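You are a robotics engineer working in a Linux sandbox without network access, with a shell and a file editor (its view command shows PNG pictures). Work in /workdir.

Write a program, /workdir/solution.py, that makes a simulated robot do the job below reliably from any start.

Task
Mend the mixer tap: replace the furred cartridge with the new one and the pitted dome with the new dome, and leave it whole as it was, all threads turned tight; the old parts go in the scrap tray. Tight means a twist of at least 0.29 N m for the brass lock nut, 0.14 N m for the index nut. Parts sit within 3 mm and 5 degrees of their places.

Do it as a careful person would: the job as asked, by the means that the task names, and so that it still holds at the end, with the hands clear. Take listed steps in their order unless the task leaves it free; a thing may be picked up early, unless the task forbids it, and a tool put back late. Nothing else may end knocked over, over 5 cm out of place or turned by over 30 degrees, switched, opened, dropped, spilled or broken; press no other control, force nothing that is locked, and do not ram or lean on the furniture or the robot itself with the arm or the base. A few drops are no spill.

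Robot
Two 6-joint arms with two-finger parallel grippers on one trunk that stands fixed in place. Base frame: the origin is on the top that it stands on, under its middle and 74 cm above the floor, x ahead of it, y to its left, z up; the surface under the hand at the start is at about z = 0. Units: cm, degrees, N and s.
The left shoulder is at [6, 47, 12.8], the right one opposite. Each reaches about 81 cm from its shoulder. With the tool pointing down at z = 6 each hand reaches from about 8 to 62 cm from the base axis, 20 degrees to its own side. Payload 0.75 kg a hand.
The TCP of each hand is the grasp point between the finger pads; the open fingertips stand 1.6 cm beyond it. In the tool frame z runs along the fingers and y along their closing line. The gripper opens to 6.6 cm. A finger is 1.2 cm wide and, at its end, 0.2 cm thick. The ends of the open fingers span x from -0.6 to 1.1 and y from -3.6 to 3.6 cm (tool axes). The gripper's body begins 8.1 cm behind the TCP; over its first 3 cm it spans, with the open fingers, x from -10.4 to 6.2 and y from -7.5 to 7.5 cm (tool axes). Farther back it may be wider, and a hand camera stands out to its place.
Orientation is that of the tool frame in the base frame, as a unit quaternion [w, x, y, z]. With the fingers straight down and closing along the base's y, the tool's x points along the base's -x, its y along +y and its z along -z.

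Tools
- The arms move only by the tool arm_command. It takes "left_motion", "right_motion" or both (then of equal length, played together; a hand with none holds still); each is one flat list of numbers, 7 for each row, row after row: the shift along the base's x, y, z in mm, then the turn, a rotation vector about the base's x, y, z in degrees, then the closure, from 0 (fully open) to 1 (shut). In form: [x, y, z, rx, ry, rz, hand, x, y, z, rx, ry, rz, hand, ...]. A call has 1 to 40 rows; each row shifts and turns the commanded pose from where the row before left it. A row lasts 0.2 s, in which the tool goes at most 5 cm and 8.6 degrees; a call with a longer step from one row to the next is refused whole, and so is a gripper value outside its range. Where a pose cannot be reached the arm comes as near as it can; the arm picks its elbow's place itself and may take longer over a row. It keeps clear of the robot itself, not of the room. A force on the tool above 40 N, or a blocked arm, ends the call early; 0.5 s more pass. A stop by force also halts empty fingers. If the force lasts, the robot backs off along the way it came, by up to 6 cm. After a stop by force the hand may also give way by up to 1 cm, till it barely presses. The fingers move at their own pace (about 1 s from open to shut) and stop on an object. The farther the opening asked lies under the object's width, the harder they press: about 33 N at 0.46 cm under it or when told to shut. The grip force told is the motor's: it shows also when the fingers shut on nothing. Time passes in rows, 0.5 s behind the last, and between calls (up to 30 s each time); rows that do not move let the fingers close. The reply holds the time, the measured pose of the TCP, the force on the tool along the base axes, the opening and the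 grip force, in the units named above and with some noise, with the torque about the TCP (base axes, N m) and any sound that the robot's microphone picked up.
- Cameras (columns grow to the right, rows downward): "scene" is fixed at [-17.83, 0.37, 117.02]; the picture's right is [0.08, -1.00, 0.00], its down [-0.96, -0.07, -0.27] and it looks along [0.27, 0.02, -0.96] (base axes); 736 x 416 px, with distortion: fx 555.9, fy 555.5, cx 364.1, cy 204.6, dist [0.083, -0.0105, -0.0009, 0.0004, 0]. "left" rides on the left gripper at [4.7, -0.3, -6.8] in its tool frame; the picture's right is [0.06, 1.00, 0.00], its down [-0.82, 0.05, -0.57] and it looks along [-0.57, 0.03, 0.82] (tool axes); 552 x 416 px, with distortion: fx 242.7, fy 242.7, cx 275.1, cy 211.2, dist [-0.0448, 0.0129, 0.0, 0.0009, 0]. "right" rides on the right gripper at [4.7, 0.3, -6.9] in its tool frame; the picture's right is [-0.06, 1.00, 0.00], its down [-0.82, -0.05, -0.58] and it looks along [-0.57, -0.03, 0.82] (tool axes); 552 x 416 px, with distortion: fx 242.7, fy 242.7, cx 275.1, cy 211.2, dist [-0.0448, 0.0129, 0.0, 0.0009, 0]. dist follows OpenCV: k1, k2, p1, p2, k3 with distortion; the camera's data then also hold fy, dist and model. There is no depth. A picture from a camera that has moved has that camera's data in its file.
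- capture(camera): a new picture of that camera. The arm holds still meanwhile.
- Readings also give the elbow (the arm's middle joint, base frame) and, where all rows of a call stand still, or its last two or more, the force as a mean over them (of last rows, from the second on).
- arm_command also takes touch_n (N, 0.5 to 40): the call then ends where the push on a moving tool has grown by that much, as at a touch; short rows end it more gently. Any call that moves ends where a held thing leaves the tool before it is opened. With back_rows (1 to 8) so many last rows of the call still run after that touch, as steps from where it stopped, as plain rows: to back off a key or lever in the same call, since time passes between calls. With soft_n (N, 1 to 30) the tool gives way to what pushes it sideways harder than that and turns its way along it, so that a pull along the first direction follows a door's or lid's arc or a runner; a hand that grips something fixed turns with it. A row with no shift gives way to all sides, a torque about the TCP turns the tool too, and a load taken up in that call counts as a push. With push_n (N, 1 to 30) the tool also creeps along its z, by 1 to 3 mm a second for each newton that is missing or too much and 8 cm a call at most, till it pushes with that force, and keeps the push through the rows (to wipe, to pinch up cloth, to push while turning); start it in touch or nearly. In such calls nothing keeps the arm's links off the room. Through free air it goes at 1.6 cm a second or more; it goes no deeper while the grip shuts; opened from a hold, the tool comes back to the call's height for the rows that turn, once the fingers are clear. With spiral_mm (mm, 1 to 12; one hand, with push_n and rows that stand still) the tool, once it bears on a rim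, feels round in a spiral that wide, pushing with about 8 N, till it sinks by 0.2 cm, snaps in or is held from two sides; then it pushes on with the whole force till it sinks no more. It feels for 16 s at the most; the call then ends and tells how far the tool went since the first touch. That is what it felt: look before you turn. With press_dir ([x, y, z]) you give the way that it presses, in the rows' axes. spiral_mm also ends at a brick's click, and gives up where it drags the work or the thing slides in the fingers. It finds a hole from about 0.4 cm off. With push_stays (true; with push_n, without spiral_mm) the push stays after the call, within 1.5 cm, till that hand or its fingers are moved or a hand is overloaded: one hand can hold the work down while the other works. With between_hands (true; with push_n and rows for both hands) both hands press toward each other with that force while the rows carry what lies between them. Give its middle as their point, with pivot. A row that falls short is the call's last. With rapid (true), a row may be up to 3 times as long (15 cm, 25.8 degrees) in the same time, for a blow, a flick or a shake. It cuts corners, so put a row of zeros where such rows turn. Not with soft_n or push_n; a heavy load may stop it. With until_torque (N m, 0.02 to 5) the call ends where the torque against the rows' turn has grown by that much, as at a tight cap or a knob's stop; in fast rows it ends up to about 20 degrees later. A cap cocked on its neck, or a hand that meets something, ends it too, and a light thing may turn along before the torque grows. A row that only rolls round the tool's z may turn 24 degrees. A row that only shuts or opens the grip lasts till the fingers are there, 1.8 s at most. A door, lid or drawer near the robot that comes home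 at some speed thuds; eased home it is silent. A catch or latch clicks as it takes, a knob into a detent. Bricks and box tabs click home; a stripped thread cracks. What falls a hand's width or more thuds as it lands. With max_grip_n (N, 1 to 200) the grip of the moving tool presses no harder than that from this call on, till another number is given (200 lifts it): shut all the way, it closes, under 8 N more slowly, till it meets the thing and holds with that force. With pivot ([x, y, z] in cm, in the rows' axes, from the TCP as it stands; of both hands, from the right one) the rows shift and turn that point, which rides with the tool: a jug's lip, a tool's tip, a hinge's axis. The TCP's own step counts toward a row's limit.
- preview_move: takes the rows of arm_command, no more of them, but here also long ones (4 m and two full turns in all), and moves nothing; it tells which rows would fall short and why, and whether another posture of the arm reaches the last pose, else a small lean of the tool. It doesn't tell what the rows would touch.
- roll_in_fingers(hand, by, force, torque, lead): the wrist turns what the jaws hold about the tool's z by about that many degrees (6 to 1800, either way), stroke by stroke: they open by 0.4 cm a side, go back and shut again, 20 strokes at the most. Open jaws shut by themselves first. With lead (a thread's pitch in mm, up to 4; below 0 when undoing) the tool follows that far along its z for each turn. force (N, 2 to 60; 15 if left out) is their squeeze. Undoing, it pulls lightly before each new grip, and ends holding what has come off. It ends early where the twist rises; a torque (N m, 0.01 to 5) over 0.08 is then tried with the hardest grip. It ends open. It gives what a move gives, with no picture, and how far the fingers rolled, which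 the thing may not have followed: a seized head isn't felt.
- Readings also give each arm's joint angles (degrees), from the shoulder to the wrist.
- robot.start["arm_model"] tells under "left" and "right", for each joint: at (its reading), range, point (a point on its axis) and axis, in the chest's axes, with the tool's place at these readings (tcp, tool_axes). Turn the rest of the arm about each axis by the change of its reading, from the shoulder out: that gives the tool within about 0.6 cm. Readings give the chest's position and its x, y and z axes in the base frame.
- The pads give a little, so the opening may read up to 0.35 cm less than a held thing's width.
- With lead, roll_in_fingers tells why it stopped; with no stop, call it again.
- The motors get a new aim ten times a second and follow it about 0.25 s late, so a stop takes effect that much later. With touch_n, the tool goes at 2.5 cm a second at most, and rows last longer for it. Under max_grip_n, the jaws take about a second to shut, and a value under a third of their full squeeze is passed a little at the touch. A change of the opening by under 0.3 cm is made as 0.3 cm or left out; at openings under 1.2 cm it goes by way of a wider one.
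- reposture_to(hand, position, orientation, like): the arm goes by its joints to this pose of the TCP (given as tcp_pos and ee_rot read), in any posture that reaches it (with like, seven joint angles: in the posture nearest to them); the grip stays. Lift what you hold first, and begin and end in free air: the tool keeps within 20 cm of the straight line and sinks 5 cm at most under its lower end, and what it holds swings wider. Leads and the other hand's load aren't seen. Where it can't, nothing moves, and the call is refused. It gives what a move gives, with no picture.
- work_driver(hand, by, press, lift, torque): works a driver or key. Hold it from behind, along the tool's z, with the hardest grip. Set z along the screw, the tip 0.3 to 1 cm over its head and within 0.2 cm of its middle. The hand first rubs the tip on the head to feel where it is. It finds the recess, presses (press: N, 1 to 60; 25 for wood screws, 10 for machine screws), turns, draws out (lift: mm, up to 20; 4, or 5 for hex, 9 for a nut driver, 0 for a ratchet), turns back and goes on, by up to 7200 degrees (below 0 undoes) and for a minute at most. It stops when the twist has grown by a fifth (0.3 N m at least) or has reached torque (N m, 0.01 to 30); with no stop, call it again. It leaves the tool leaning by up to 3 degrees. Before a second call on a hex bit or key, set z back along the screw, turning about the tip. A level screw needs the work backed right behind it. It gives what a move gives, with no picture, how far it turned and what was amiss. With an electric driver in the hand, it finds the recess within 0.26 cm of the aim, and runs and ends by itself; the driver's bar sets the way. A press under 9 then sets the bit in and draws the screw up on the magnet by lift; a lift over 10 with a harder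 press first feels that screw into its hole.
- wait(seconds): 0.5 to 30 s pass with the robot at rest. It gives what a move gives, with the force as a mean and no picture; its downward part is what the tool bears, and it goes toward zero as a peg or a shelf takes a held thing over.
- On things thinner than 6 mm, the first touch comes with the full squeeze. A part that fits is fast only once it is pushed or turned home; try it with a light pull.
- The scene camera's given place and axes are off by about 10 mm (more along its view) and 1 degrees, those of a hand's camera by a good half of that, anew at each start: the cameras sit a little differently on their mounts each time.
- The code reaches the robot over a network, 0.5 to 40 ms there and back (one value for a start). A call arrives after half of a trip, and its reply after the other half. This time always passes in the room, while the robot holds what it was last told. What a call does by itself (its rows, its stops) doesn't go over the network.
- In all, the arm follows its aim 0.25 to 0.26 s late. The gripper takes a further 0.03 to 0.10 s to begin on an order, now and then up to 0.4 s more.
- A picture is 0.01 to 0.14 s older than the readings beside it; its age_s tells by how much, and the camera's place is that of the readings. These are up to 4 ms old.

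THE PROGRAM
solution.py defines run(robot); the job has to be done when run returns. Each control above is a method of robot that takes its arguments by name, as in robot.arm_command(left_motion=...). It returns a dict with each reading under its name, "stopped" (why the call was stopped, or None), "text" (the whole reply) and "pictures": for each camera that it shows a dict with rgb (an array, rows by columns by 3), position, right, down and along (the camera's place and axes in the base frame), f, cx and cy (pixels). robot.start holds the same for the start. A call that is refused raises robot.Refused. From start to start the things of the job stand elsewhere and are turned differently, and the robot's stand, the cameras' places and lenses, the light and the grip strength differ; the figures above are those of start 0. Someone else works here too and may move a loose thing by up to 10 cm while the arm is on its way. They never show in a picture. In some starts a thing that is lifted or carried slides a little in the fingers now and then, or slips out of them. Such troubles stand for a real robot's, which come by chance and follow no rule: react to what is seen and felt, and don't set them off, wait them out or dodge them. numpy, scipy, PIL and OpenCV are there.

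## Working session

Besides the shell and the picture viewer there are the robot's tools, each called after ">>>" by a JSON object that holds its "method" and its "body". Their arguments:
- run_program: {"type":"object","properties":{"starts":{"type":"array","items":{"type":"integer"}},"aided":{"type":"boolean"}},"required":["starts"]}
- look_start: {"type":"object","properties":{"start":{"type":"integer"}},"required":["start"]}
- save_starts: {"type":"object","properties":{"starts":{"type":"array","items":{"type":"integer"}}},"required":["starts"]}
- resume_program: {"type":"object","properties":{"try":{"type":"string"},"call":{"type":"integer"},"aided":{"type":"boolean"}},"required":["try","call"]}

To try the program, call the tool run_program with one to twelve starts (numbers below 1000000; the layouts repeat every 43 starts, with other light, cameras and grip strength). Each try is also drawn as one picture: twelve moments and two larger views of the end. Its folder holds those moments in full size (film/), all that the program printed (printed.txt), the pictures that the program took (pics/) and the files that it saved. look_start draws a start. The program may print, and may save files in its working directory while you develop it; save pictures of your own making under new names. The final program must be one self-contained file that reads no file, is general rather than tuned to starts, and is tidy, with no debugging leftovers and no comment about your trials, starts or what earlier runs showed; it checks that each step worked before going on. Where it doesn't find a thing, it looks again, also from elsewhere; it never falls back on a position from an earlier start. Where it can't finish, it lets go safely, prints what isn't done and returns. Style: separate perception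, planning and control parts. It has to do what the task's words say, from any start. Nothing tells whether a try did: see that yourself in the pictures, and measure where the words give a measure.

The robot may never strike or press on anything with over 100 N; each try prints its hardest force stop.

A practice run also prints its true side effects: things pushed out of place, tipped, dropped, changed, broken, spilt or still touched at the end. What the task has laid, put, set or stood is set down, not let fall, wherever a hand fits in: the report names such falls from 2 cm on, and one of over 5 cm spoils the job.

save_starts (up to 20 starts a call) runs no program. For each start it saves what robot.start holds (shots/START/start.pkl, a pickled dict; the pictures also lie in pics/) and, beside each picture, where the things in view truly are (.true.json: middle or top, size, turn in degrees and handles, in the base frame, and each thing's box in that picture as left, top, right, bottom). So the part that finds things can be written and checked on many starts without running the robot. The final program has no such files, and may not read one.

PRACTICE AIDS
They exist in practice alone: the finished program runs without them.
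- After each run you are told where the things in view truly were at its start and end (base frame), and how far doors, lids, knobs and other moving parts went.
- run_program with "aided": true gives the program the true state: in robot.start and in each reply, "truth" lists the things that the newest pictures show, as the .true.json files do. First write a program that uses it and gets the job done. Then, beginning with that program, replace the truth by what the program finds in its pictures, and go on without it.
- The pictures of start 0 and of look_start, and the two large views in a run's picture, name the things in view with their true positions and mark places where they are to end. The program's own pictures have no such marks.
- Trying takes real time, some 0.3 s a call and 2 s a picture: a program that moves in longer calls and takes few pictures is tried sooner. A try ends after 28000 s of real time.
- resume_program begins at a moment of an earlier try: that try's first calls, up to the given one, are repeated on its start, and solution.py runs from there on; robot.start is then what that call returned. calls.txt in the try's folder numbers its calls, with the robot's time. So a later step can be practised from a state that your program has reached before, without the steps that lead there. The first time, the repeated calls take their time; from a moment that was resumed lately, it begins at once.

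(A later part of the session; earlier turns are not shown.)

```bash
cd /workdir/dev && cat p2_plan.py
```

```text
# ======================================================================================
# Planning
# ======================================================================================

Grasp = namedtuple("Grasp", "pose opening room cost")

Thread = namedtuple("Thread", "pitch turns tight")
THREADS = {LOCK_NUT: Thread(0.15, 3.0, 0.29), INDEX_NUT: Thread(0.08, 4.5, 0.14)}

# How a part goes onto the tap: the height at which its foot would catch if it were off centre,
# the height below which it may be let go, and the push that it may take to get there.
Fitting = namedtuple("Fitting", "entry deep force")
FITTINGS = {NEW_CARTRIDGE: Fitting(13.9, 13.65, 22.0), LOCK_NUT: Fitting(15.9, 13.85, 4.0),
            NEW_DOME: Fitting(16.3, 13.3, 5.0), LEVER: Fitting(20.6, 17.7, 10.0), INDEX_NUT: Fitting(20.6, 20.4, 2.0)}

# Turns and pitches of the hand at a fallen part: those from which it can tip the part up, and those that only move it.
TIPPING, MOVING = [(0, 50), (180, -40)], list(itertools.product((0, 180), (0, 20, -20, 35, -35)))
LEVER_LENGTH, ROCKING = 9.4, 42.0

# Where the fingertips press on a push fit: the height of a face above its foot, and their opening.
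Push = namedtuple("Push", "face opening")
PUSHES = {NEW_CARTRIDGE: Push(5.2, 2.75), LEVER: Push(2.4, 1.8)}


def column(centre, radius, top, bottom=0.0):
    """Points on the wall of an upright cylinder."""
    ring = np.array([level(a) for a in np.arange(0, 360, min(60.0, 40.0 / radius))]) * radius
    return np.vstack([ring + at_height(centre, z) for z in np.arange(top, bottom, -1.0)])


def slab(pose, xs, ys, top):
    """Points that fill the upper part of a block."""
    sides = [np.linspace(low, high, int(high - low) + 2) for low, high in (xs, ys)]
    return pose.to_world(list(itertools.product(*sides, np.arange(top, max(0, top - 4), -1.5))))


def middle_of(part, pose):
    return pose.to_world(UP * part.shape.height / 2)


def surface(shape, pose):
    bars = [np.linspace(first, last, 10) for first, last in shape.bars]
    walls = [column((0, 0), r, z, z - 0.1) for r, z, _ in shape.walls[::3]]
    return pose.to_world(np.vstack([ring[::3] for ring, _, _ in shape.rings] + walls + bars + [UP * shape.face]))


MAST = np.vstack([column(MAST_PLACE, 5.1, 4.2), column(MAST_PLACE, 4.4, 6.5, 4), column(MAST_PLACE, 3.3, 10.5, 6),
                  *[column(MAST_PLACE - [0.36 * (z - 8), 0, 0], 2.3, z, z - 1) for z in range(11, 50)]])


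class Bench:
    """What is known of the work place: the tap, the parts, and where the top is bare."""

    LOW, EASEL_HEIGHT, EASEL_SLOPE = 3.0, 29.0, 2.75
    FAR = 62.0  # a large white thing that is farther ahead is the wall
    ARM_FOOT = 12.5
    MOST_PROUD = 3.5

    def __init__(self):
        self.tap, self.tray, self.lever_heading = None, None, None
        self.mounted = [OLD_CARTRIDGE, LOCK_NUT, OLD_DOME, LEVER, INDEX_NUT]
        self.proud = 0.0  # how far the topmost part stands above its seat
        self.loose, self.fallen = {}, set()  # a fallen part may lie any way up
        xs, ys = np.meshgrid(np.arange(-14.0, 80), np.arange(-72.0, 48), indexing="ij")
        self.cells = np.stack([xs, ys, np.zeros_like(xs)], -1)
        self.seen, self.bare, self.roomy, self.white, self.easel = np.zeros((5, *xs.shape), bool)

    def note(self, view):
        """Take in what a picture shows of the top. A cell is roomy once a picture has shown it bare all round."""
        near = np.linalg.norm(self.cells - view.camera.p, axis=2) < 3.2 * view.camera.p[2]
        bare = near & (view.shows("wood", self.cells) > 0.6)
        for part in self.loose.keys() - self.fallen:
            bare |= np.linalg.norm(self.cells - self.loose[part].p, axis=2) < part.shape.radius + 0.5
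        self.seen |= near & (view.sees(self.cells) > 0.9)
        self.bare |= bare
        self.roomy |= ~grown(~bare, 3)
        self.white |= near & (view.shows("white", self.cells) > 0.5)

    def seat(self, part, axis=None):
        return standing(at_height(self.tap.p if axis is None else axis, part.seat), self.lever_heading)

    def put_on(self, part, foot):
        self.mounted.append(part)
        self.proud = float(np.clip(foot - part.seat, 0.0, self.MOST_PROUD))

    def take_off(self, part):
        self.mounted.remove(part)
        self.proud = 0.0

    def lose(self, part, point):
        self.loose[part] = standing(self.ground(point))
        self.fallen.add(part)

    @property
    def top(self):
        tops = [part.seat + part.shape.height + (1.0 if part is LEVER else 0.0) for part in self.mounted]
        return max([TAP_BODY.height] + tops) + self.proud

    def fixtures(self):
        spout = self.tap @ standing((0, 0, 0), SPOUT_HEADING)
        board = slab(self.tap, *np.outer(BOARD_HALF, [-1, 1]), BOARD_HEIGHT)
        hoses = slab(self.tap, (4.5, 12), (-4.5, 4.5), 1.5)
        return np.vstack([board, hoses, slab(spout, (0, 12.3), (-1.7, 1.7), 11.0), surface(TAP_BODY, self.tap), MAST])

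    def things(self, without=None):
        points = [self.fixtures()]
        points += [surface(part.shape, self.seat(part)) for part in self.mounted if part is not without]
        points += [surface(part.shape, pose) for part, pose in self.loose.items() if part is not without]
        if LEVER in self.mounted:  # the hand rises straight up, so it must not get under the bar
            points += [surface(LEVER.shape, self.seat(LEVER).shifted(-UP * z)) for z in (3, 6, 9)]
        if self.tray is not None:
            side = np.linspace(-TRAY_HALF, TRAY_HALF, 18)
            points += [(self.tray @ standing((0, 0, 0), yaw)).to_world([(TRAY_HALF, y, TRAY_RIM) for y in side])
                       for yaw in (0, 90, 180, 270)]
        return np.vstack(points)

    def covered(self):
        """The cells that are covered by anything but the known things."""
        known = cKDTree(self.things()[:, :2]).query(self.cells[..., :2])[0] < 2.2
        return self.seen & ~self.bare & ~known & ~self.in_tray(self.cells)

    def find_easel(self):
        """Outline the leaflet's easel, a large white thing. It is hollow, with the top showing under it,
        so the outline is made convex and takes in the white specks near it. The back wall is marked with it."""
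        ahead = self.cells[..., 0]
        white = self.covered() & self.white & (ahead > 5)
        self.easel = opened(closed(white, 5), 7)
        for patch in patches(self.easel & (ahead < self.FAR)):
            self.easel |= convex(patch | (white & (ahead < self.FAR) & grown(patch, 21)))

    def clutter(self):
        """Points on the easel, whose near face slopes back, on the wall and on whatever else covers the top."""
        tops = np.minimum(self.LOW + self.EASEL_SLOPE * np.cumsum(self.easel, axis=0), self.EASEL_HEIGHT)
        tops[self.cells[..., 0] >= self.FAR] = self.EASEL_HEIGHT
        rim = self.easel & grown(~self.easel, 3)
        return np.vstack([self.cells[opened(self.covered(), 2)] + UP * self.LOW,
                          *[self.cells[rim & (tops > z)] + UP * z for z in np.arange(self.LOW, self.EASEL_HEIGHT, 2.0)],
                          (self.cells + UP * tops[..., None])[:, ::2][self.easel[:, ::2]]])

    def obstacles(self, without=None):
        return np.vstack([self.things(without), self.clutter()]) if self.tap else np.zeros((0, 3))

    def hazards(self, spot, shoulder):
        """The obstacles for a hand that comes low over an unknown thing: any clutter near it may be tall."""
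        clutter = self.clutter()
        to_spot, to_arm = (np.linalg.norm((clutter - point)[:, :2], axis=1) for point in (spot, shoulder))
        near = clutter[(to_spot < 15) & (to_arm > self.ARM_FOOT)]
        return np.vstack([self.obstacles(), *[near + UP * z for z in range(3, 16, 3)]])

    def in_tray(self, points, margin=0.0):
        if self.tray is None:
            return np.zeros(np.shape(points)[:-1], bool)
        return np.abs(self.tray.to_local(points)[..., :2]).max(-1) < TRAY_HALF - margin

    def over_board(self, points):
        return np.all(np.abs(self.tap.to_local(points)[..., :2]) < BOARD_HALF + 0.5, -1)

    def ground(self, point):
        """The point of the tap's board, of the tray's floor or of the top that lies below this one."""
        if point[2] > BOARD_HEIGHT - 1.0 and self.over_board(point):
            return at_height(point, BOARD_HEIGHT)
        return at_height(point, TRAY_FLOOR if self.in_tray(point) else 0.0)

    def room_for(self, part, points, floor):
        """How far these points lie, seen from above, from anything but this part that rises above `floor`."""
        obstacles = self.obstacles(part)
        return cKDTree(obstacles[obstacles[:, 2] > floor + 0.1, :2]).query(points[..., :2])[0]

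    def admits(self, part, place, floor):
        """Whether a thing seen at `place` can be this part: it rests on `floor`, where no other thing is or was."""
        spot = self.ground(middle_of(part, place))
        was_free = spot[2] > 0 or self.roomy[np.abs(self.cells - spot).max(2) <= 0.5].any()
        return was_free and abs(spot[2] - floor) < 1.0 and self.room_for(part, spot, floor) > 0.9

    def neighbours(self, part):
        """The other loose parts that may be in the way of a hand at this one, the most troublesome first."""
        middle = middle_of(part, self.loose[part])
        points = {other: surface(other.shape, pose) for other, pose in self.loose.items() if other is not part}
        room = {other: np.min(np.linalg.norm((some - middle)[:, :2], axis=1) - 0.6 * some[:, 2])
                for other, some in points.items()}
        return sorted((other for other in room if room[other] < part.shape.radius + 3.0), key=room.get)

    def search_spots(self, near):
        """The middles of the areas in which a part that fell over `near` may have come to rest, the nearest first."""
        around = [at_height(near, 0) + shift for shift in (0, *(level(side) * 18 for side in range(0, 360, 90)))]
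        board_ends = self.tap.to_world([(0, y, BOARD_HEIGHT) for y in (6, -6)])
        return sorted(map(self.ground, [*around, *board_ends]), key=lambda spot: np.linalg.norm(spot - near))

    def vacant(self, part, middle):
        """The cells around `middle`, and on its level, on which nothing but this part is known to be."""
        if middle[2] == BOARD_HEIGHT:
            cells = self.cells[self.over_board(self.cells)] + UP * BOARD_HEIGHT
        else:
            cells = self.cells[(self.bare | self.in_tray(self.cells)) & ~self.easel]
        return cells[(self.room_for(part, cells, middle[2]) > 1.2) & (np.linalg.norm(cells - middle, axis=1) < 20)]

    def parking_spots(self, part, shoulder, avoid):
        """Roomy bare spots within easy reach, as the poses that the part is to have there; the best first."""
        points = np.vstack([self.obstacles(part), self.cells[~self.bare], *avoid])
        heights = np.minimum(points[:, 2], 12.0)
        trees = [(cKDTree(points[heights >= z][:, :2]), 0.3 * z) for z in (0, 4, 10)]
        spots = self.cells[self.bare]
        reach = np.linalg.norm((spots - shoulder)[:, :2], axis=1)
        inboard = (spots[:, 0] > shoulder[0]) & (np.abs(spots[:, 1]) < abs(shoulder[1]) + 10)
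        spots = spots[(reach > 25) & (reach < 45) & inboard & ~self.in_tray(spots)]
        options = []
        for turned in (40, -40, 80, -80) if len(part.shape.bars) else (0,):
            yaws = np.arctan2(*(spots - shoulder).T[1::-1]) + np.radians(turned)
            ends = spots + np.c_[np.cos(yaws), np.sin(yaws), 0 * yaws] * (6.0 if len(part.shape.bars) else 0.0)
            room = np.min([tree.query(some[:, :2])[0] - extra for tree, extra in trees for some in (spots, ends)], 0)
            merit = np.minimum(room, 9.0) - 0.06 * np.linalg.norm(spots - self.tap.p, axis=1) - 0.005 * abs(turned)
            options += [(merit[k], room[k], spots[k], np.degrees(yaws[k])) for k in np.argsort(merit)[-1:]]
        options.sort(key=lambda option: -option[0])
        return [standing(spot, yaw) for _, room, spot, yaw in options if room > part.shape.radius + 1.5]

    def tray_spot(self, part):
        """The corner of the tray that is farthest from what lies in it."""
        inset = TRAY_HALF - part.shape.radius - 1.3
        corners = self.tray.to_world([(x, y, TRAY_FLOOR) for x in (inset, -inset) for y in (inset, -inset)])
        others = [pose.p for other, pose in self.loose.items() if other is not part and self.in_tray(pose.p)]
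        return max(corners, key=lambda corner: np.linalg.norm(corner - (others or [self.tap.p]), axis=1).min())


def clearance(model, q, opening, obstacles):
    """The least distance from the hand and the arm at these joint readings to the obstacles and the top."""
    tool, joints, _ = model.chain.links(q + model.offsets)
    half = opening / 2
    boxes = np.array([[-0.6, 1.1, half, half + 0.6, 0.6, 1.6], [-1.1, 1.4, half, half + 1.3, -1.0, 0.6],
                      [-1.9, 2.0, half, half + 2.3, -3.2, -1.0], [-2.9, 2.9, half, half + 2.7, -7.8, -3.2],
                      [-2.5, 2.5, 0, 7.6, -11.0, -7.7], [3.0, 6.3, 0, 1.4, -10.5, -7.0],
                      [-11.5, -3.0, 0, 2.7, -14.5, -9.3], [-3.6, 3.6, 0, 3.6, -24.0, -8.5]])
    local = tool.to_local(obstacles)
    local = local[np.abs(local + [0, 0, 10]).max(1) < 18]
    local[:, 1] = np.abs(local[:, 1])
    outside = np.maximum(boxes[:, None, 0::2] - local, local - boxes[:, None, 1::2])
    room = (np.linalg.norm(np.maximum(outside, 0), axis=2) + np.minimum(outside.max(2), 0)).min(initial=10.0)
    body = [corner for x0, x1, _, y, z0, z1 in boxes[4:] for corner in itertools.product((x0, x1), (-y, y), (z0, z1))]
    room = min(room, tool.to_world(body)[:, 2].min())
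    high = obstacles[obstacles[:, 2] > 8]
    for first, last in ((joints[1], joints[2]), (joints[2], joints[4])):
        share = np.clip((high - first) @ (last - first) / np.sum((last - first) ** 2), 0, 1)
        room = min(room, np.linalg.norm(high - first - share[:, None] * (last - first), axis=1).min(initial=14.0) - 4.0)
    return room


def room_on_way_up(model, pose, opening, obstacles):
    """The least clearance at this pose and on the way from it up to the height of crossings."""
    q, above = model.joints_for(pose), model.reaching(Pose(at_height(pose.p, max(pose.p[2], 24.0)), pose.R))
    path = above and model.line(q, above, 2.5)
    return min(clearance(model, joints, opening, obstacles) for joints in [q, *path]) if path else -np.inf


def choose_grasp(model, obstacles, poses, opening, rise):
    """The roomiest, plainest of these poses of the hand from which it can rise by so much; or None."""
    def fuss(pose):
        slant = np.degrees(np.arccos(min(-pose.R[2, 2], 1.0)))
        return 0.025 * slant + 0.002 * abs(wrap(yaw_of(pose) - heading(pose.p - model.chain.shoulder)))

    best = None
    for pose in sorted(poses, key=fuss):
        if best and best.cost < fuss(pose) - 2.5:
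            break
        q = model.joints_for(pose)
        if q is None or abs(q[5]) > 165 or model.joints_for(pose.shifted(UP * rise)) is None:
            continue
        room = clearance(model, q, opening, obstacles)
        cost = fuss(pose) - min(room, 2.5) + 2 * max(0.0, 1.2 - room)
        if best is None or cost < best.cost:
            best = Grasp(pose, opening, room, cost)
    return best


def low_grasp(model, obstacles, part, contact, attitudes):
    """A free pose of the hand, with one of these yaws and pitches, whose fingertips close on `contact`; or None."""
    tips = Pose(np.array([-0.25, 0, -1]), np.eye(3))
    lowest = 1.25 + (BOARD_HEIGHT if contact[2] > BOARD_HEIGHT else 0.0)
    poses = [hand_pose(at_height(contact, max(contact[2], lowest)), yaw, pitch) @ tips for yaw, pitch in attitudes]
    grasp = choose_grasp(model, obstacles, poses, part.opening, 5.0)
    return grasp.pose if grasp and room_on_way_up(model, grasp.pose, part.opening, obstacles) > 0.2 else None


def fallen_grasp(model, obstacles, part, place, attitudes):
    """A grasp on the wall of a part that lies on its side or upside down, in one of these attitudes; or None.

    Fingers that slant toward the part's foot can tip it up by a quarter turn."""
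    if part is LEVER:
        askew = () if on_side(place) else (0, 35, -35) if attitudes is MOVING else (0,)
        yaws = [heading(place.R[:, 0]) + angle for angle in askew]
    else:
        yaws = [heading(-place.R[:, 2])] if on_side(place) else range(0, 360, 15)
    return low_grasp(model, obstacles, part, place.to_world(UP * (part.grip - 1.0)),
                     [(yaw + turned, pitch) for yaw in yaws for turned, pitch in attitudes])


def end_grasp(model, obstacles, part, place):
    """A grasp on the two ends of a short part that lies on its side, above its middle; or None."""
    if not on_side(place) or part.shape.height > part.width:
        return None
    return low_grasp(model, obstacles, part, middle_of(part, place) + UP * 0.7,
                     [(heading(place.R[:, 2]) + 90 + turned, pitch) for turned, pitch in MOVING if abs(pitch) < 30])


def tipping_poses(model, obstacles, part, place):
    """The poses of the hand that it takes to tip the part up where it lies, the grasp first; or None."""
    if part is not LEVER:
        grasp = fallen_grasp(model, obstacles, part, place, TIPPING)
        return grasp and [grasp]
    if cKDTree(obstacles[obstacles[:, 2] > 4, :2]).query(surface(part.shape, place)[:, :2])[0].min() < 5:
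        return None
    first, last = (fallen_grasp(model, obstacles, part, place, [attitude]) for attitude in TIPPING)
    if not (first and last):
        return None
    swing = lever_swing(place, last)
    poses = [first, first.shifted(UP * (LEVER_LENGTH + 2.0)), swing[0].shifted(UP * 2.0), *swing]
    passable = all(model.line(model.joints_for(pose), ahead, 2.0) for pose, ahead in zip(poses, poses[1:]))
    return poses if passable else None


def lever_swing(place, last):
    """Poses of the hand, ending near `last`, that swing the lever's hub down to `place` about the tip of its bar."""
    along = level(heading(place.R[:, 0]))
    hub = at_height(place.to_world(UP * (LEVER.grip - 1.0)), 1.4)
    poses = []
    for slope in np.arange(66.0, 10.0, -2.5):
        flatter = turn(np.cross(along, UP) * max(slope - 30.0, 0.0) * 0.45)
        angle = np.radians(slope)
        moved = at_height(hub, 0) + LEVER_LENGTH * (along * (1 - np.cos(angle)) + UP * np.sin(angle))
        poses.append(Pose(moved + flatter @ (last.p - hub), flatter @ last.R))
    return poses


def lever_way_out(model, obstacles, grasp, hold):
    """Where to draw the gripped lever back to before it is lifted, if its bar may lie under a tall thing; or None."""
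    anything, tall = (cKDTree(obstacles[obstacles[:, 2] > z, :2]) for z in (0.0, BOARD_HEIGHT + 0.5))
    back, pose = -level(heading((grasp @ hold).R[:, 0])), None
    for distance in np.arange(1.0, LEVER_LENGTH):
        if tall.query(surface(LEVER.shape, (pose or grasp) @ hold)[:, :2])[0].min() > 2.0:
            break
        ahead = grasp.shifted(back * distance + UP * 0.5)
        q, hub_room = model.joints_for(ahead), anything.query((ahead @ hold).p[:2])[0] - LEVER.shape.radius
        if q is None or min(hub_room, clearance(model, q, LEVER.width, obstacles)) < 0.2:
            break
        pose = ahead
    return pose


def upright_pitch(hold):
    """The pitch of the hand at which a part that it holds this way stands upright."""
    return float(np.degrees(np.arctan2(-hold.R[0, 2], -hold.R[2, 2])))


def resting_poses(part, hold, spot, yaws):
    """Poses of a held part on `spot`, as nearly upright as the hand can bring it.

    Held by its ends, it is put on the edge of its foot, so that it rocks upright when the fingers draw back."""
    if by_ends(hold):
        lean = turn([-np.sign(hold.R[2, 1]) * ROCKING, 0, 0])
        foot = spot + UP * part.shape.radius * np.sin(np.radians(ROCKING))
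        return [Pose(foot, turn(UP * yaw) @ lean) for yaw in yaws]
    tip = min((0, 90, -90, 180), key=lambda angle: max(abs(wrap(upright_pitch(hold) + angle - 7)), 55))
    return [resting(part.shape, spot, turn(UP * (yaw + tip)) @ turn(-hold.R[1] * tip)) for yaw in yaws]


def leaning_grasp(model, part, place):
    """A grasp of a leaning part whose fingers close square to its axis, along a line as level as can be."""
    contact = place.to_world(UP * (part.grip - 1.0))
    angles = range(55, 126, 5) if part is LEVER else range(0, 180, 5)
    across = min((place.R @ level(angle) for angle in angles), key=lambda line: abs(line[2]))
    for share, closing in itertools.product((1.0, 0.5, 0.0), (across, -across)):
        down = -share * place.R[:, 2] - (1 - share) * UP
        down = unit(down - closing * (down @ closing))
        grasp = Pose(contact - down, np.c_[np.cross(closing, down), closing, down])
        if all(model.joints_for(grasp.shifted(UP * rise)) is not None for rise in (0.0, 3.0)):
            return grasp
    raise Trouble(f"the fingers can't get at the {part.name}")


def viewpoint(model, obstacles, target, yaw, slant, height, sides):
    """A free pose, this high or higher, whose camera sees `target` over the fingers, off centre by one of `sides`."""
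    sides = sorted(sides, key=lambda side: np.linalg.norm(target + level(yaw + 90) * side - model.chain.shoulder))
    pitches = sorted(range(0, 46, 5), key=lambda pitch: abs(pitch - slant))
    for extra, pitch, side in itertools.product((0, 5, 10, 15), pitches, sides):
        pose = hand_pose(at_height(target, height + extra), yaw, pitch)
        camera = (pose @ model.mount()).p
        ahead = (camera[2] - target[2]) * np.tan(np.radians(pitch + 13)) - (pose.p - camera) @ level(yaw)
        pose = pose.shifted(level(yaw + 90) * side - level(yaw) * ahead)
        q = model.joints_for(pose)
        cramped = np.linalg.norm((pose.p - model.chain.shoulder)[:2]) < 14
        if q is None or q[2] < Chain.BENT_ELBOW or abs(q[0]) > 105 or cramped:
            continue
        if room_on_way_up(model, pose, MAX_OPENING, obstacles) > 2:
            return pose
    return None


def survey_poses(model):
    """High poses whose pictures cover the top around the arm: first the far part, then the near one."""
    shoulder = at_height(model.chain.shoulder, 0)
    inward = -np.sign(shoulder[1])
    stations = [(30, 30, 35), (30, 60, 35), (30, 90, 35), (30, 95, 0), (30, 60, 0), (18, 70, 0), (18, 25, 0),
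                (30, 25, 0), (30, -10, 0)]
    return [hand_pose(shoulder + level(inward * swing) * reach + UP * 35, inward * swing, pitch)
            for reach, swing, pitch in stations]


def rest_pose(model):
    return hand_pose(at_height(model.chain.shoulder, 36) + level(0) * 24, 0)


def crossing(model, q, goal, height, opening, obstacles):
    """The two poses above the start and the goal between which the hand crosses, as low as is safe; or None."""
    start, best = model.tool(q), (-np.inf, None)
    for extra in (0, 4, 8, 12):
        z = max(height + extra, min(start.p[2], 36.0), goal.p[2])
        vias = [model.reaching(Pose(at_height(pose.p, z), pose.R)) for pose in (start, goal)]
        path = model.line(model.joints_for(vias[0]), vias[1], 2.5) if all(vias) else None
        to_mast = [clearance(model, joints, opening, MAST) for joints in path or ()]
        if path and min(to_mast) >= min(to_mast[0], 1.5):
            room = min(clearance(model, joints, opening, obstacles) for joints in path) if len(obstacles) else 10.0
            if room > best[0] + 0.3:
                best = (room, vias)
            if room > 1.2:
                break
    return best[1]


def route(model, q, goal, *conditions):
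    """The poses to pass on the way to `goal`: straight across, or else by way of the rest pose; or None."""
    vias = crossing(model, q, goal, *conditions)
    if vias:
        return vias
    first = crossing(model, q, rest_pose(model), *conditions)
    second = first and crossing(model, model.joints_for(first[1]), goal, *conditions)
    return second and first + second
```

```bash
cd /workdir/dev && cat p3_arm.py p4_hand.py
```

```text
# ======================================================================================
# Control
# ======================================================================================


class Arm:
    """Moves one arm in the calibrated frame.

    A joint follows its aim only outside a window of friction and sag. The arm keeps track of
    the aim, learns the edges of each window, and aims past the goal by the edge it moves on.
    """

    WINDOWS = [[-0.3, -1.7, -1.1, -0.12, -0.25, -0.4], [0.25, -0.5, 0.1, 0.12, 0.1, 0.35]]
    DOUBT = np.array([0.8, 1.5, 1.5, 0.8, 1.0, 1.0])  # how far the true edges may lie from those
    GIVE = np.array([0.18, 0.18, 0.17, 2.0, 2.0, 2.0])  # degrees for each N m
    FOLDING = np.array([0.0, -0.53, 1.0, 0.0, -0.47, 0.0])  # draws the hand back toward the shoulder
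    MOST_LAG = 3.5
    ROWS_PER_CALL, ROLL_PER_ROW = 40, 23.5

    def __init__(self, robot, side, model):
        self.robot, self.side, self.model, self.chain = robot, side, model, model.chain
        self.edges = np.array(self.WINDOWS)
        self.held, self.heard = None, []
        self._read(robot.start)
        self.closure = float(np.clip(1 - self.width / MAX_OPENING, 0, 1))
        self.aim, self.anchored = self.q + self.edges.mean(0), False

    # --- readings ---

    def _read(self, reply):
        self.heard += [sound for line in reply["text"].splitlines() if line.startswith("heard:")
                       for sound in line[6:].replace(",", " ").split()]
        self.q = self.chain.joints_in(reply)
        self.width = reply[self.side + "_grip_width"]
        self.force = np.array(reply[self.side + "_wrist_force"])
        self.torque = np.array(reply[self.side + "_wrist_torque"])

    @property
    def pose(self):
        return self.model.tool(self.q)

    @property
    def stretched(self):
        """A nearly straight arm takes longer to follow its aim, and is stiffer."""
        return self.aim[2] < 50

    @property
    def twist(self):
        """The torque that the hand exerts about its own axis, joint friction included."""
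        return float(-self.torque @ self.chain.forward(self.q).R[:, 2])

    def steady_twist(self):
        readings = [self.twist]
        for _ in range(2):
            self.rest(1)
            readings.append(self.twist)
        return float(np.mean(readings))

    def _call(self, name, **arguments):
        try:
            reply = getattr(self.robot, name)(**arguments)
        except self.robot.Refused as refusal:
            self.aim, self.anchored = self.q + self.edges.mean(0), False
            raise Trouble(f"the robot refused a move ({refusal})") from None
        self._read(reply)
        stopped = reply["stopped"] or "commanded pose is now" in reply["text"] or "out of reach" in reply["text"]
        if stopped:  # the robot has dropped its aim
            self.aim, self.anchored = self.q.copy(), False
        if self.held is not None and self.width < self.held - 0.45:
            self.held = None
            raise Trouble("the part left the fingers")
        if stopped and "robot's body" in reply["text"]:
            raise Barred("the hand came too near the mast")
        if stopped:
            raise Stopped("the arm was stopped on its way")

    def _send(self, rows, **options):
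        for first in range(0, len(rows), self.ROWS_PER_CALL):
            motion = [float(v) for row in rows[first:first + self.ROWS_PER_CALL] for v in (*row, self.closure)]
            self._call("arm_command", **{self.side + "_motion": motion}, **options)

    def _follow(self, aims):
        """Lead the aim through these joint angles, one row each where the row limits allow."""
        rows, q, pose = [], self.aim, self.chain.forward(self.aim)
        for aim in aims:
            end = self.chain.forward(aim)
            length = max(np.linalg.norm(end.p - pose.p) / 4.5, np.linalg.norm(rotvec_of(end.R @ pose.R.T)) / 8.2)
            for joints in np.linspace(q, aim, int(length) + 2)[1:]:
                step = self.chain.forward(joints)
                rows.append(np.r_[(step.p - pose.p) * 10, rotvec_of(step.R @ pose.R.T)])
                pose = step
            q = aim
        self.aim = np.array(q)
        self._send(rows + [np.zeros(6)] * (2 if self.stretched else 0))

    def anchor(self):
        """In free air: give the robot an absolute aim, so that it is known exactly again."""
        self.edges = np.array(self.WINDOWS)
        self.edges[:, 1] += 0.03 * (45 - np.linalg.norm((self.pose.p - self.chain.shoulder)[:2]))
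        aim = self.q + self.edges.mean(0)
        if aim[2] < Chain.STRAIGHT_ELBOW:
            aim += (Chain.BENT_ELBOW - aim[2]) * self.FOLDING
        pose = self.chain.forward(aim)
        x, y, z, w = Rotation.from_matrix(pose.R).as_quat().tolist()
        self.aim, self.anchored = aim, True
        self._call("reposture_to", hand=self.side, position=(pose.p - self.chain.shifted).tolist(),
                   orientation=[w, x, y, z], like=np.insert(aim * self.chain.signs, 2, 0.0).tolist())

    # --- moves ---

    def travel(self, path):
        """Run through these joint readings, each joint aimed on the edge that it moves on."""
        lag, last, aims = self.aim - self.q, self.q, []
        ways = np.zeros(6)
        for q in path:
            moving = np.abs(q - last) > 0.04
            if not aims:
                moving &= np.abs(path[min(2, len(path) - 1)] - last) > 0.07
            ways = np.where(moving, np.sign(q - last), ways)
            lag = np.where(moving, np.where(ways > 0, self.edges[1], self.edges[0]), lag)
            if not aims:
                aims.append(last + lag)
            last = np.where(moving, q, last)
            aims.append(last + lag)
        before = self.q
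        self._follow(aims)
        self._learn(ways, self.q - before)
        if np.abs(self.aim - self.q).max() > self.MOST_LAG:  # the reckoning of the aim has drifted
            self.anchored = False

    def _learn(self, ways, moved):
        if min(self.q[2], self.aim[2]) < Chain.BENT_ELBOW - 4:  # there the joints part from the aim for other reasons
            return
        lag = self.aim - self.q
        for joint in np.flatnonzero(ways):
            side = int(ways[joint] > 0)
            change = np.clip(lag[joint] - self.edges[side, joint], -0.8, 0.8)
            if abs(moved[joint]) > 0.1 or change * ways[joint] > 0:
                self.edges[side, joint] += 0.7 * change
            if abs(moved[joint]) > 4 and joint in (1, 2):
                self.edges[1 - side, joint] += 0.5 * change
        self.edges = self.WINDOWS + np.clip(self.edges - self.WINDOWS, -self.DOUBT, self.DOUBT)

    def glide(self, goal, step=3.0):
        """Move the tool to `goal` along a straight line, `step` cm to a row."""
        path = self.model.line(self.q, goal, step)
        if path is None:
            raise Trouble("a pose is out of reach")
        try:
            self.travel(path)
        except Barred:  # step away from the mast, or the next move would be barred as well
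            self.press(level(heading(self.pose.p - MAST_PLACE)) * 1.5)
            raise

    def error(self, goal, point=(0, 0, 0)):
        return goal.to_world(point) - self.pose.to_world(point)

    def settle(self, goal, point=(0, 0, 0), within=0.04):
        """Bring a point of the tool to where it is at `goal`; the last bit with the wrist alone.

        Friction makes the joints move in jerks, so the longer it takes, the more is let pass."""
        for slack in np.maximum(1.0, np.linspace(0.4, 3.4, 21)):
            error = self.error(goal, point)
            aside, lean = np.linalg.norm(error[:2]), np.linalg.norm(rotvec_of(goal.R @ self.pose.R.T)[:2])
            if aside > max(0.3, within * slack) or abs(error[2]) > 0.25 * slack or lean > 1.2 * slack:
                self.glide(goal, step=1.0)
            elif aside > within * slack:
                self.nudge(error, point)
            else:
                return
        raise Trouble("the hand doesn't come to its place")

    def nudge(self, shift, point=(0, 0, 0)):
        """Shift a point of the tool sideways by a little, with the two light wrist joints."""
        pose, points, axes = self.chain.links(self.q + self.model.offsets)
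        jacobian = np.cross(axes[3:5], pose.to_world(point) - points[3:5])[:, :2].T
        q = self.q.copy()
        q[3:5] += np.clip(np.degrees(np.linalg.lstsq(jacobian, shift[:2], rcond=None)[0]), -1.5, 1.5)
        self.travel([q])

    def lean(self, goal, force):
        """Aim at `goal` while the tool also presses down with about `force` (below 0: pulls up)."""
        q = self.chain.inverse(goal, self.q + self.model.offsets)
        if q is None:
            raise Trouble("a pose is out of reach")
        pose, points, axes = self.chain.links(q)
        torques = np.cross(axes, (pose.p - points) / 100) @ (-UP * force)
        q -= self.model.offsets
        way = np.clip((q - self.q) / 0.1 + torques / 2, -1, 1)
        lag = self.edges.mean(0) + way * (self.edges[1] - self.edges[0]) / 2
        self.anchored = False
        self._follow([(self.aim + q + lag + self.GIVE * torques) / 2, q + lag + self.GIVE * torques])

    def slide(self, goal, limit, step=0.3, until=None):
        """Go straight down or up to `goal` with at most `limit` N, or `until` that sound; returns the shortfall."""
        way = np.sign(goal.p[2] - self.pose.p[2])
        force = 0.0
        for _ in range(80):
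            z, before = self.pose.p[2], self.q
            left = (goal.p[2] - z) * way
            if left < 0.05 or until in self.heard:
                break
            ahead = min(step, left)
            try:
                self.lean(Pose(at_height(goal.p, z + way * ahead), goal.R), -way * force)
            except Stopped:
                break
            gone = (self.pose.p[2] - z) * way
            if gone < 0.15 * ahead + 0.01 and (-way * self.force[2] - 3.0 > limit or force > 1.6 * limit):
                break
            if force == 0 and gone > 0.8 * ahead:
                self._learn(np.sign(self.q - before) * (np.abs(self.q - before) > 0.15), self.q - before)
            elif gone > ahead + 0.3:
                force = 0.0
            else:
                force = max(0.0, force + np.clip(3.0 * (1 - gone / ahead), -8.0, 0.25 * limit + 0.5))
        return (goal.p[2] - self.pose.p[2]) * way

    def relax(self):
        """Stop pressing or pulling; a stop by the robot does that just as well."""
        with suppress(Stopped):
            self._follow([(self.aim + self.q + self.edges.mean(0)) / 2, self.q + self.edges.mean(0)])

    def press(self, shift):
        """Move the aim itself, which sets the force on whatever the tool bears against."""
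        pose, rows = self.chain.forward(self.aim), int(np.linalg.norm(shift) / 0.25) + 1
        aims = [self.aim]
        for k in range(1, rows + 1):
            aims.append(self.chain.inverse(pose.shifted(np.asarray(shift) * k / rows), aims[-1]))
            if aims[-1] is None:
                raise Trouble("a pose is out of reach")
        self.anchored = False
        self._follow(aims[1:])

    def roll(self, angle):
        """Turn about the tool's own axis; positive is clockwise as the hand sees it."""
        rows = int(np.ceil(abs(angle) / self.ROLL_PER_ROW))
        axis = self.chain.forward(self.aim).R[:, 2]
        self.aim = self.aim + np.r_[np.zeros(5), angle]
        self._send([np.r_[0, 0, 0, axis * angle / rows]] * rows)

    def rest(self, rows=3):
        self._send([np.zeros(6)] * rows)

    def open(self, width=MAX_OPENING):
        self.held, self.closure = None, float(np.clip(1 - width / MAX_OPENING, 0, 1))
        self.rest(1)

    def close(self, force):
        """Shut the fingers on a thing; returns its width."""
        self.held, self.closure = None, 1.0
        self._send([np.zeros(6)], max_grip_n=force)
        return self.width


class Hand(Arm):
    """An arm with its camera: it looks, carries parts, and works on the tap."""

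    GRIP_FORCE = 30.0
    HOVER = 3.5
    STROKE = 235.0
    SURE, LIKELY = 0.28, 0.18

    def __init__(self, robot, side, bench):
        super().__init__(robot, side, ArmModel(robot.start, side))
        self.bench, self.calibration = bench, Calibration(self.model)
        self.calibrated = False
        self.part, self.hold = None, None

    # --- looking ---

    def picture(self):
        self.rest(2)
        return self.robot.capture(camera=self.side)["pictures"][self.side]["rgb"]

    def look(self, past_load=True):
        rgb = self.picture()
        covered = finger_shadows(self.model.lens, self.model.mount(), self.width)
        if self.part and past_load:
            points = self.model.mount().to_local(surface(self.part.shape, self.hold) * [1.1, 1.1, 1])
            covered.append(cv2.convexHull(self.model.lens.project(points).astype(np.float32))[:, 0])
        view = View(rgb, self.model.lens, self.model.camera(self.q), covered, self.q)
        if self.calibrated and past_load and view.camera.p[2] > 20:
            self.bench.note(view)
        return view

    def look_at(self, target, turned=0.0, height=None):
        """A picture of `target` from above, or aslant from this height; or None.

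        The camera is `turned` from outward, or by less where the arm doesn't get there."""
        obstacles = self.bench.hazards(target, self.chain.shoulder) if height else self.bench.obstacles()
        outward, sides = heading(target - self.chain.shoulder), [0.0]
        if self.part:  # look past the held part, on a side that it leaves free
            across = surface(self.part.shape, self.hold)[:, 1]
            sides = [side for side in (14.0, -14.0) if side * (across.max() + across.min()) > -14.0]
        for share in (1.0, 0.6, 0.3) if turned else (1.0,):
            pose = viewpoint(self.model, obstacles, target, outward + share * turned,
                             20 if height else 0, height or max(self.carry_height, 24.0), sides)
            if pose and self.way_to(pose):
                with suppress(Barred):
                    self.go(pose)
                    return self.look()
        return None

    def look_round(self, target, turns, height=None):
        return list(filter(None, (self.look_at(target, turned, height) for turned in turns)))

    def measure(self, part, near, reach):
        """The pose of a part that stands on the level of `near`, in a new picture; or None."""
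        sightings = find(self.look(), part.shape, near, reach, count=3, guesses=[near])
        return sightings[0].pose if sightings[0].score > self.LIKELY else None

    def see_on_tap(self, part):
        """The pose of the tap's topmost part, or None. One picture will do only where the part shows
        near its seat and is expected there; else it is seen from three sides."""
        seat, rise, views = self.bench.seat(part, self.tap), Bench.MOST_PROUD + 0.5, []
        for turned in (None, 70, -70):
            if turned is not None:
< truncated lines 321-365 >
... returns the pictures, or None."""
        fit = self.calibration
        fit.marks, self.model.errors[:6] = [], 0.0
        fit.expect_tap(guess, spread, 10.0)
        views = self._views_of_tap([(14, 30, 0, 20), (9, 29, 0, 5), (5, 29, 45, 0), (5, 29, -45, 0)])
        fit.fit_tap(views, shape, height, reach=6.0, screws=0)
        if len(fit.marks) < 2:
            return None
        if LEVER in self.bench.mounted and self.bench.tap is None:
            lever = spin(views, LEVER.shape, standing(at_height(self.tap, LEVER.seat)))
            fit.expect_tap(standing(self.tap, heading(lever.R[:, 0]) - SPOUT_HEADING), spread, 10.0)
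        fit.fit_tap(views, shape, height, reach=2.0, screws=14)
        fit.fit_tap(views, shape, height, reach=1.5, screws=6)
        views += self._views_of_tap([(1, 25, -110, 0), (0, 25, -55, 0), (0, 25, 0, 0), (0, 25, 55, 0), (1, 25, 110, 0),
                                     (12, 24.5, 0, 25)])
        for reach, screws in ((1.5, 9), (0.8, 3)):
            fit.fit_tap(views, shape, height, reach, screws)
        self.calibrated = fit.quality() >= 14
        return views if self.calibrated else None

    @property
    def tap(self):
        """The foot of the tap's axis, as this hand has measured it."""
        return self.calibration.tap_pose().p

    @property
    def outward(self):
        """The heading from the shoulder to the tap."""
        return heading(self.tap - self.chain.shoulder)

    # --- moving about ---

    @property
    def foot(self):
        """The held part's foot."""
        return self.pose.to_world(self.hold.p)

    @property
    def carry_height(self):
        return self.bench.top + 1.6 + (np.linalg.norm(self.hold.p) if self.part else 1.6)

    def way_to(self, goal):
        return route(self.model, self.q, goal, self.carry_height, self.width, self.bench.obstacles())

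    def go(self, goal):
        """Rise, make up for any height that is still missing, cross, and come down to `goal`."""
        vias = self.way_to(goal)
        if vias is None:
            raise Trouble("a pose is out of reach")
        for via, step in ((vias[0], 2.0), *((via, 3.0) for via in vias)):
            if self.astray(via):
                self.glide(via, step)
            if not self.anchored:
                self.anchor()
        if self.astray(goal):
            self.glide(goal, step=1.5)

    def astray(self, pose):
        return np.linalg.norm(self.error(pose)) > 0.4 or np.linalg.norm(rotvec_of(pose.R @ self.pose.R.T)) > 2

    def retreat(self):
        if not self.anchored and self.pose.p[2] > self.carry_height:
            self.anchor()
        self.go(rest_pose(self.model))

    def placing(self, place, rise=0.0):
        """The pose of the hand at which the held part is so far above `place`."""
        return place.shifted(UP * rise) @ self.hold.inverse()

    # --- picking up and setting down ---

    def grip(self, part, place, grasp, opening=None):
        """Come down on the part at `place`, aiming by the camera if it stands, and shut the fingers."""
        self.open(opening or part.opening)
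        self.go(self.hover_over(grasp))
        floor = place.p[2]
        for _ in range(0 if leans(place) else 3):
            seen = self.measure(part, Pose(at_height(place.p, floor), place.R), 3.0)
            if seen is None or np.linalg.norm((seen.p - place.p)[:2]) > 1.8 or seen.R[:, 0] @ place.R[:, 0] < 0.98:
                raise Trouble(f"the {part.name} is not where it was")
            shift, place = seen.p - place.p, seen
            grasp = grasp.shifted(shift)
            if np.linalg.norm(shift[:2]) < 0.25:
                break
            self.settle(self.hover_over(grasp), within=0.08)
        self._come_down(part, place, grasp)
        self.shut_on(part, 0.93 * part.shape.height if by_ends(self.hold) else part.width)

    def grip_on_tap(self, part, yaw):
        """Grip the tap's topmost part, with this yaw unless it leans; returns its pose, or None if it isn't there."""
        self.open(part.opening)
        self.go(self.over_tap(max(part.seat + part.grip + 3.0, self.bench.top + 2.0), yaw))
        place = self.see_on_tap(part)
        if place is None:
            return None
        if leans(place):
            grasp = leaning_grasp(self.model, part, place)
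        else:
            rise = place.p[2] - part.seat
            grasp = self.on_axis(part.seat + part.grip + (rise if rise > 0.25 else 0.0), yaw)
            place = standing(grasp.p - UP * part.grip, heading(place.R[:, 0]))
        if np.linalg.norm(rotvec_of(grasp.R @ self.pose.R.T)) > 10:
            self.go(self.hover_over(grasp))
        self._come_down(part, place, grasp)
        if self.close(self.GRIP_FORCE) < 1.0:
            self.rise_from(part)
            return None
        self.check_grip(part, part.width)
        return place

    def _come_down(self, part, place, grasp):
        self.settle(self.hover_over(grasp), within=0.08)
        if self.slide(grasp, 4.0, step=0.7) > 0.5:
            raise Trouble(f"something is in the way of the fingers at the {part.name}")
        self.settle(grasp, within=0.06)
        self.hold = self.pose.inverse() @ place

    def hover_over(self, grasp):
        poses = [grasp.shifted(UP * rise) for rise in (self.HOVER, 3.0, 2.5, 2.0)]
        return next(filter(self.model.at_ease, poses), poses[-1])

    def shut_on(self, part, width):
        self.close(self.GRIP_FORCE)
        self.check_grip(part, width)

    def check_grip(self, part, width):
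        if abs(self.width - width) > 0.3:
            raise Trouble(f"the fingers don't hold the {part.name}")
        self.held = self.width

    def carry(self, part):
        """The gripped part is free: lift it a little and see how it sits."""
        self.part = part
        self.bench.loose.pop(part, None)
        self.bench.fallen.discard(part)
        if part in self.bench.mounted:
            self.bench.take_off(part)
            rise = self.bench.top + 0.8 - self.foot[2]
        else:
            rise = 4.0
            clear = lever_way_out(self.model, self.bench.obstacles(), self.pose, self.hold) if part is LEVER else None
            if clear:
                self.glide(clear, step=0.6)
        self.glide(self.model.reaching(self.pose.shifted(UP * max(rise, 0.3)), bend=0.0) or self.pose, step=0.6)
        self.inspect()

    def release(self, width):
        self.relax()
        self.part = None
        self.open(min(width, MAX_OPENING))

    def let_go(self):
        """Lower whatever the fingers hold until it rests, and open them."""
        if self.held:
            self.slide(self.pose.shifted(-UP * (self.foot[2] + 1.0 if self.part else 2.0)), 3.0, step=0.4)
        self.release(max(self.width + 1.2, 4.0))

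    def set_down(self, place):
        """Lower the held part until it rests at `place`, let go and see that it stands."""
        part, bench = self.part, self.bench
        self.go(self.placing(place, 3.5))
        self.inspect()
        self.settle(self.placing(place, 1.2), self.hold.p, within=0.12)
        self.slide(self.placing(place, -1.0), 3.0, step=0.2)
        if self.foot[2] - place.p[2] > 1.6:
            raise Trouble(f"the {part.name} meets something before it stands")
        place = bench.loose[part] = Pose(at_height(self.foot, place.p[2]), place.R)
        bench.fallen.add(part)
        self.release(self.width + (0.7 if by_ends(self.hold) else 1.2))
        self.glide(self.pose.shifted((-self.pose.R[:, 2] if by_ends(self.hold) else UP) * self.HOVER), step=0.8)
        if not leans(place):
            seen = self.measure(part, place, 2.0)
            if seen is None:
                raise Trouble(f"the {part.name} doesn't stand where it was put")
            bench.loose[part] = Pose(at_height(seen.p, place.p[2]), seen.R)
            bench.fallen.discard(part)

    def turn_over(self, place, poses):
        """Turn over the lever, which lies on its back: roll the hand till the bar hangs down, stand the bar on its
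        tip, and swing the hub down about that, so that it swivels between the pads."""
        grasp, lifted, rolled, on_tip, *swing = poses
        self.grip(LEVER, place, grasp)
        self.glide(lifted, step=1.0)
        self.glide(rolled, step=1.0)
        self.slide(on_tip.shifted(-UP), 3.0)
        for pose in swing:
            self.lean(pose, 4.0)
        self.slide(self.pose.shifted(-UP), 3.0)
        self.release(LEVER.opening)
        self.glide(self.pose.shifted(UP * self.HOVER), step=0.8)

    # --- working on the tap ---

    def on_axis(self, z, yaw):
        return hand_pose(at_height(self.tap, z), yaw)

    def over_tap(self, z, yaw):
        pose = self.model.reaching(self.on_axis(z, yaw))
        if pose is None:
            raise Trouble("the tap is out of reach")
        return pose

    def stroke_yaw(self, way):
        """The yaw from which a full stroke can be turned: `way` is 1 to tighten and -1 to undo."""
        return self.outward + way * self.STROKE / 2

    def rises(self, travel, force):
        """Pull the gripped part straight up; returns whether it comes along by `travel`."""
        return self.slide(self.pose.shifted(UP * travel), force, step=0.35) < 0.3

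    def _grip_again(self, part, z, way):
        """Let go of the nut, turn back for a new stroke and grip it at the height z."""
        self.release(part.width + 1.1)
        goal = self.on_axis(z, self.stroke_yaw(way))
        self.roll(self.model.joints_for(goal)[5] - self.q[5])
        self.settle(goal, within=0.06)
        self.shut_on(part, part.width)

    def unscrew(self, part):
        """Undo the gripped nut under a steady light pull, so that it rises as soon as it is free."""
        thread = THREADS[part]
        for stroke in range(1, int(thread.turns * 360 / self.STROKE) + 7):
            free = self.pose.p[2] + 0.25
            self.lean(self.pose.shifted(UP * (0.2 if self.stretched else 0.35)), -4.0)
            for _ in range(5):
                if self.pose.p[2] < free:
                    self.roll(-self.STROKE / 5)
            self.press(UP * 0.3)
            if self.pose.p[2] > free and self.rises(0.9, 7.0):
                return
            risen = min(stroke * self.STROKE / 360, thread.turns) * thread.pitch
            self._grip_again(part, part.seat + part.grip + risen, -1)
        raise Trouble(f"the {part.name} doesn't come off its thread")

    def lower_onto_tap(self, attitude):
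        """Lower the held part along the tap's axis until it rests, feeling round where it catches."""
        def over(offset, z):
            return self.placing(Pose(at_height(self.tap + offset, z), attitude))

        fitting = FITTINGS[self.part]
        force = fitting.force if abs(upright_pitch(self.hold)) < 12 else min(fitting.force, 8.0)
        above = over(0, max(fitting.entry, self.bench.top) + 1.3)
        self.go(self.model.reaching(above) or above)
        start = max(fitting.entry, self.bench.top) + 0.5
        offsets = [0, 0] + [level(a) * r for r, step in ((0.15, 90), (0.3, 60)) for a in range(0, 360, step)]
        for offset in offsets:
            if not self.inspect() or self.hold.inverse().p[2] < self.part.grip - 0.7:
                raise Trouble(f"the {self.part.name} doesn't sit right in the fingers")
            for z in sorted({min(start, max(self.foot[2], fitting.entry + 0.5)), fitting.entry + 0.5}, reverse=True):
                if self.model.joints_for(over(offset, z)) is not None:
                    self.settle(over(offset, z), self.hold.p, within=0.04 if z < fitting.entry + 0.6 else 0.15)
            self.slide(over(offset, fitting.entry - 0.8), min(force, 6.0), step=0.2)
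            if self.foot[2] < fitting.entry - 0.2:
                self.slide(over(0, self.part.seat - 0.5), force, step=0.3)
                if self.foot[2] < fitting.deep and np.linalg.norm((self.foot - self.tap)[:2]) < 0.7:
                    return
            self.slide(over(offset, fitting.entry + 0.5), 25.0, step=0.4)
        raise Trouble(f"the {self.part.name} doesn't go onto the tap")

    def _tighten(self, thread, running, step):
        """One stroke. Returns how far it turned and, once the nut is tight, the twist beyond the `running` one."""
        turned, firm = 0.0, []
        while turned < self.STROKE - 1:
            angle = min(3.0 if firm else step, self.STROKE - turned)
            self.roll(angle)
            turned += angle
            if self.twist - np.median(running) < 0.65 * thread.tight:
                firm = []
                running.append(self.twist)
                continue
            firm.append(self.steady_twist() - np.median(running))
            slipping = len(firm) >= 6 and np.mean(firm[-3:]) < np.mean(firm[-6:-3]) + 0.005
            if firm[-1] > 1.6 * thread.tight or (slipping and np.mean(firm[-4:]) > 1.15 * thread.tight):
                return turned, max(firm)
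        return turned, None

    def screw_on(self, part):
        """Turn the gripped nut, which rests on its thread, till it proves tight in two grips; returns the twist."""
        thread, total, running, was_tight = THREADS[part], 0.0, [0.1] * 3, False
        while total < (thread.turns + 4) * 360:
            self.lean(self.pose, 1.5)
            early = total + self.STROKE < 0.66 * thread.turns * 360
            turned, twist = self._tighten(thread, running, 3.0 if was_tight else 40.0 if early else 10.0)
            total += turned
            if twist:
                self.roll(-1.0)
            if twist and was_tight and turned < 45:
                self.release(part.opening)
                if total < 0.55 * thread.turns * 360:
                    raise Trouble(f"the {part.name} jams on its thread")
                return twist
            was_tight = bool(twist)
            self._grip_again(part, part.seat + part.grip + 0.15, 1)
        raise Trouble(f"the {part.name} doesn't get tight")

    def rise_from(self, part):
        """Take the open fingers straight up from the tap's topmost part."""
        self.open(part.opening)
        above = Pose(at_height(self.pose.p, part.seat + self.bench.proud + part.grip + 3.0), self.pose.R)
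        self.glide(self.model.reaching(above) or above, step=0.8)

    def push_home(self, part):
        """Press on a face of the tap's topmost part with both fingertips, till it snaps in or goes no farther."""
        near = np.linalg.norm((self.pose.p - self.tap)[:2]) < 3 and abs(self.q[5]) < 150
        yaw = yaw_of(self.pose) if near else self.outward
        seated = self.on_axis(part.seat + PUSHES[part].face + 1.6, yaw)
        above = seated.shifted(UP * (self.bench.proud + 1.5))
        self.go(above.shifted(UP * 0.5))
        self.open(PUSHES[part].opening)
        self.settle(above, within=0.06)
        self.slide(seated.shifted(-UP * 0.6), 28.0, step=0.25, until="snap")
        self.relax()
        self.glide(self.pose.shifted(UP * 2.0), step=0.8)
        self.bench.proud = 0.0
```

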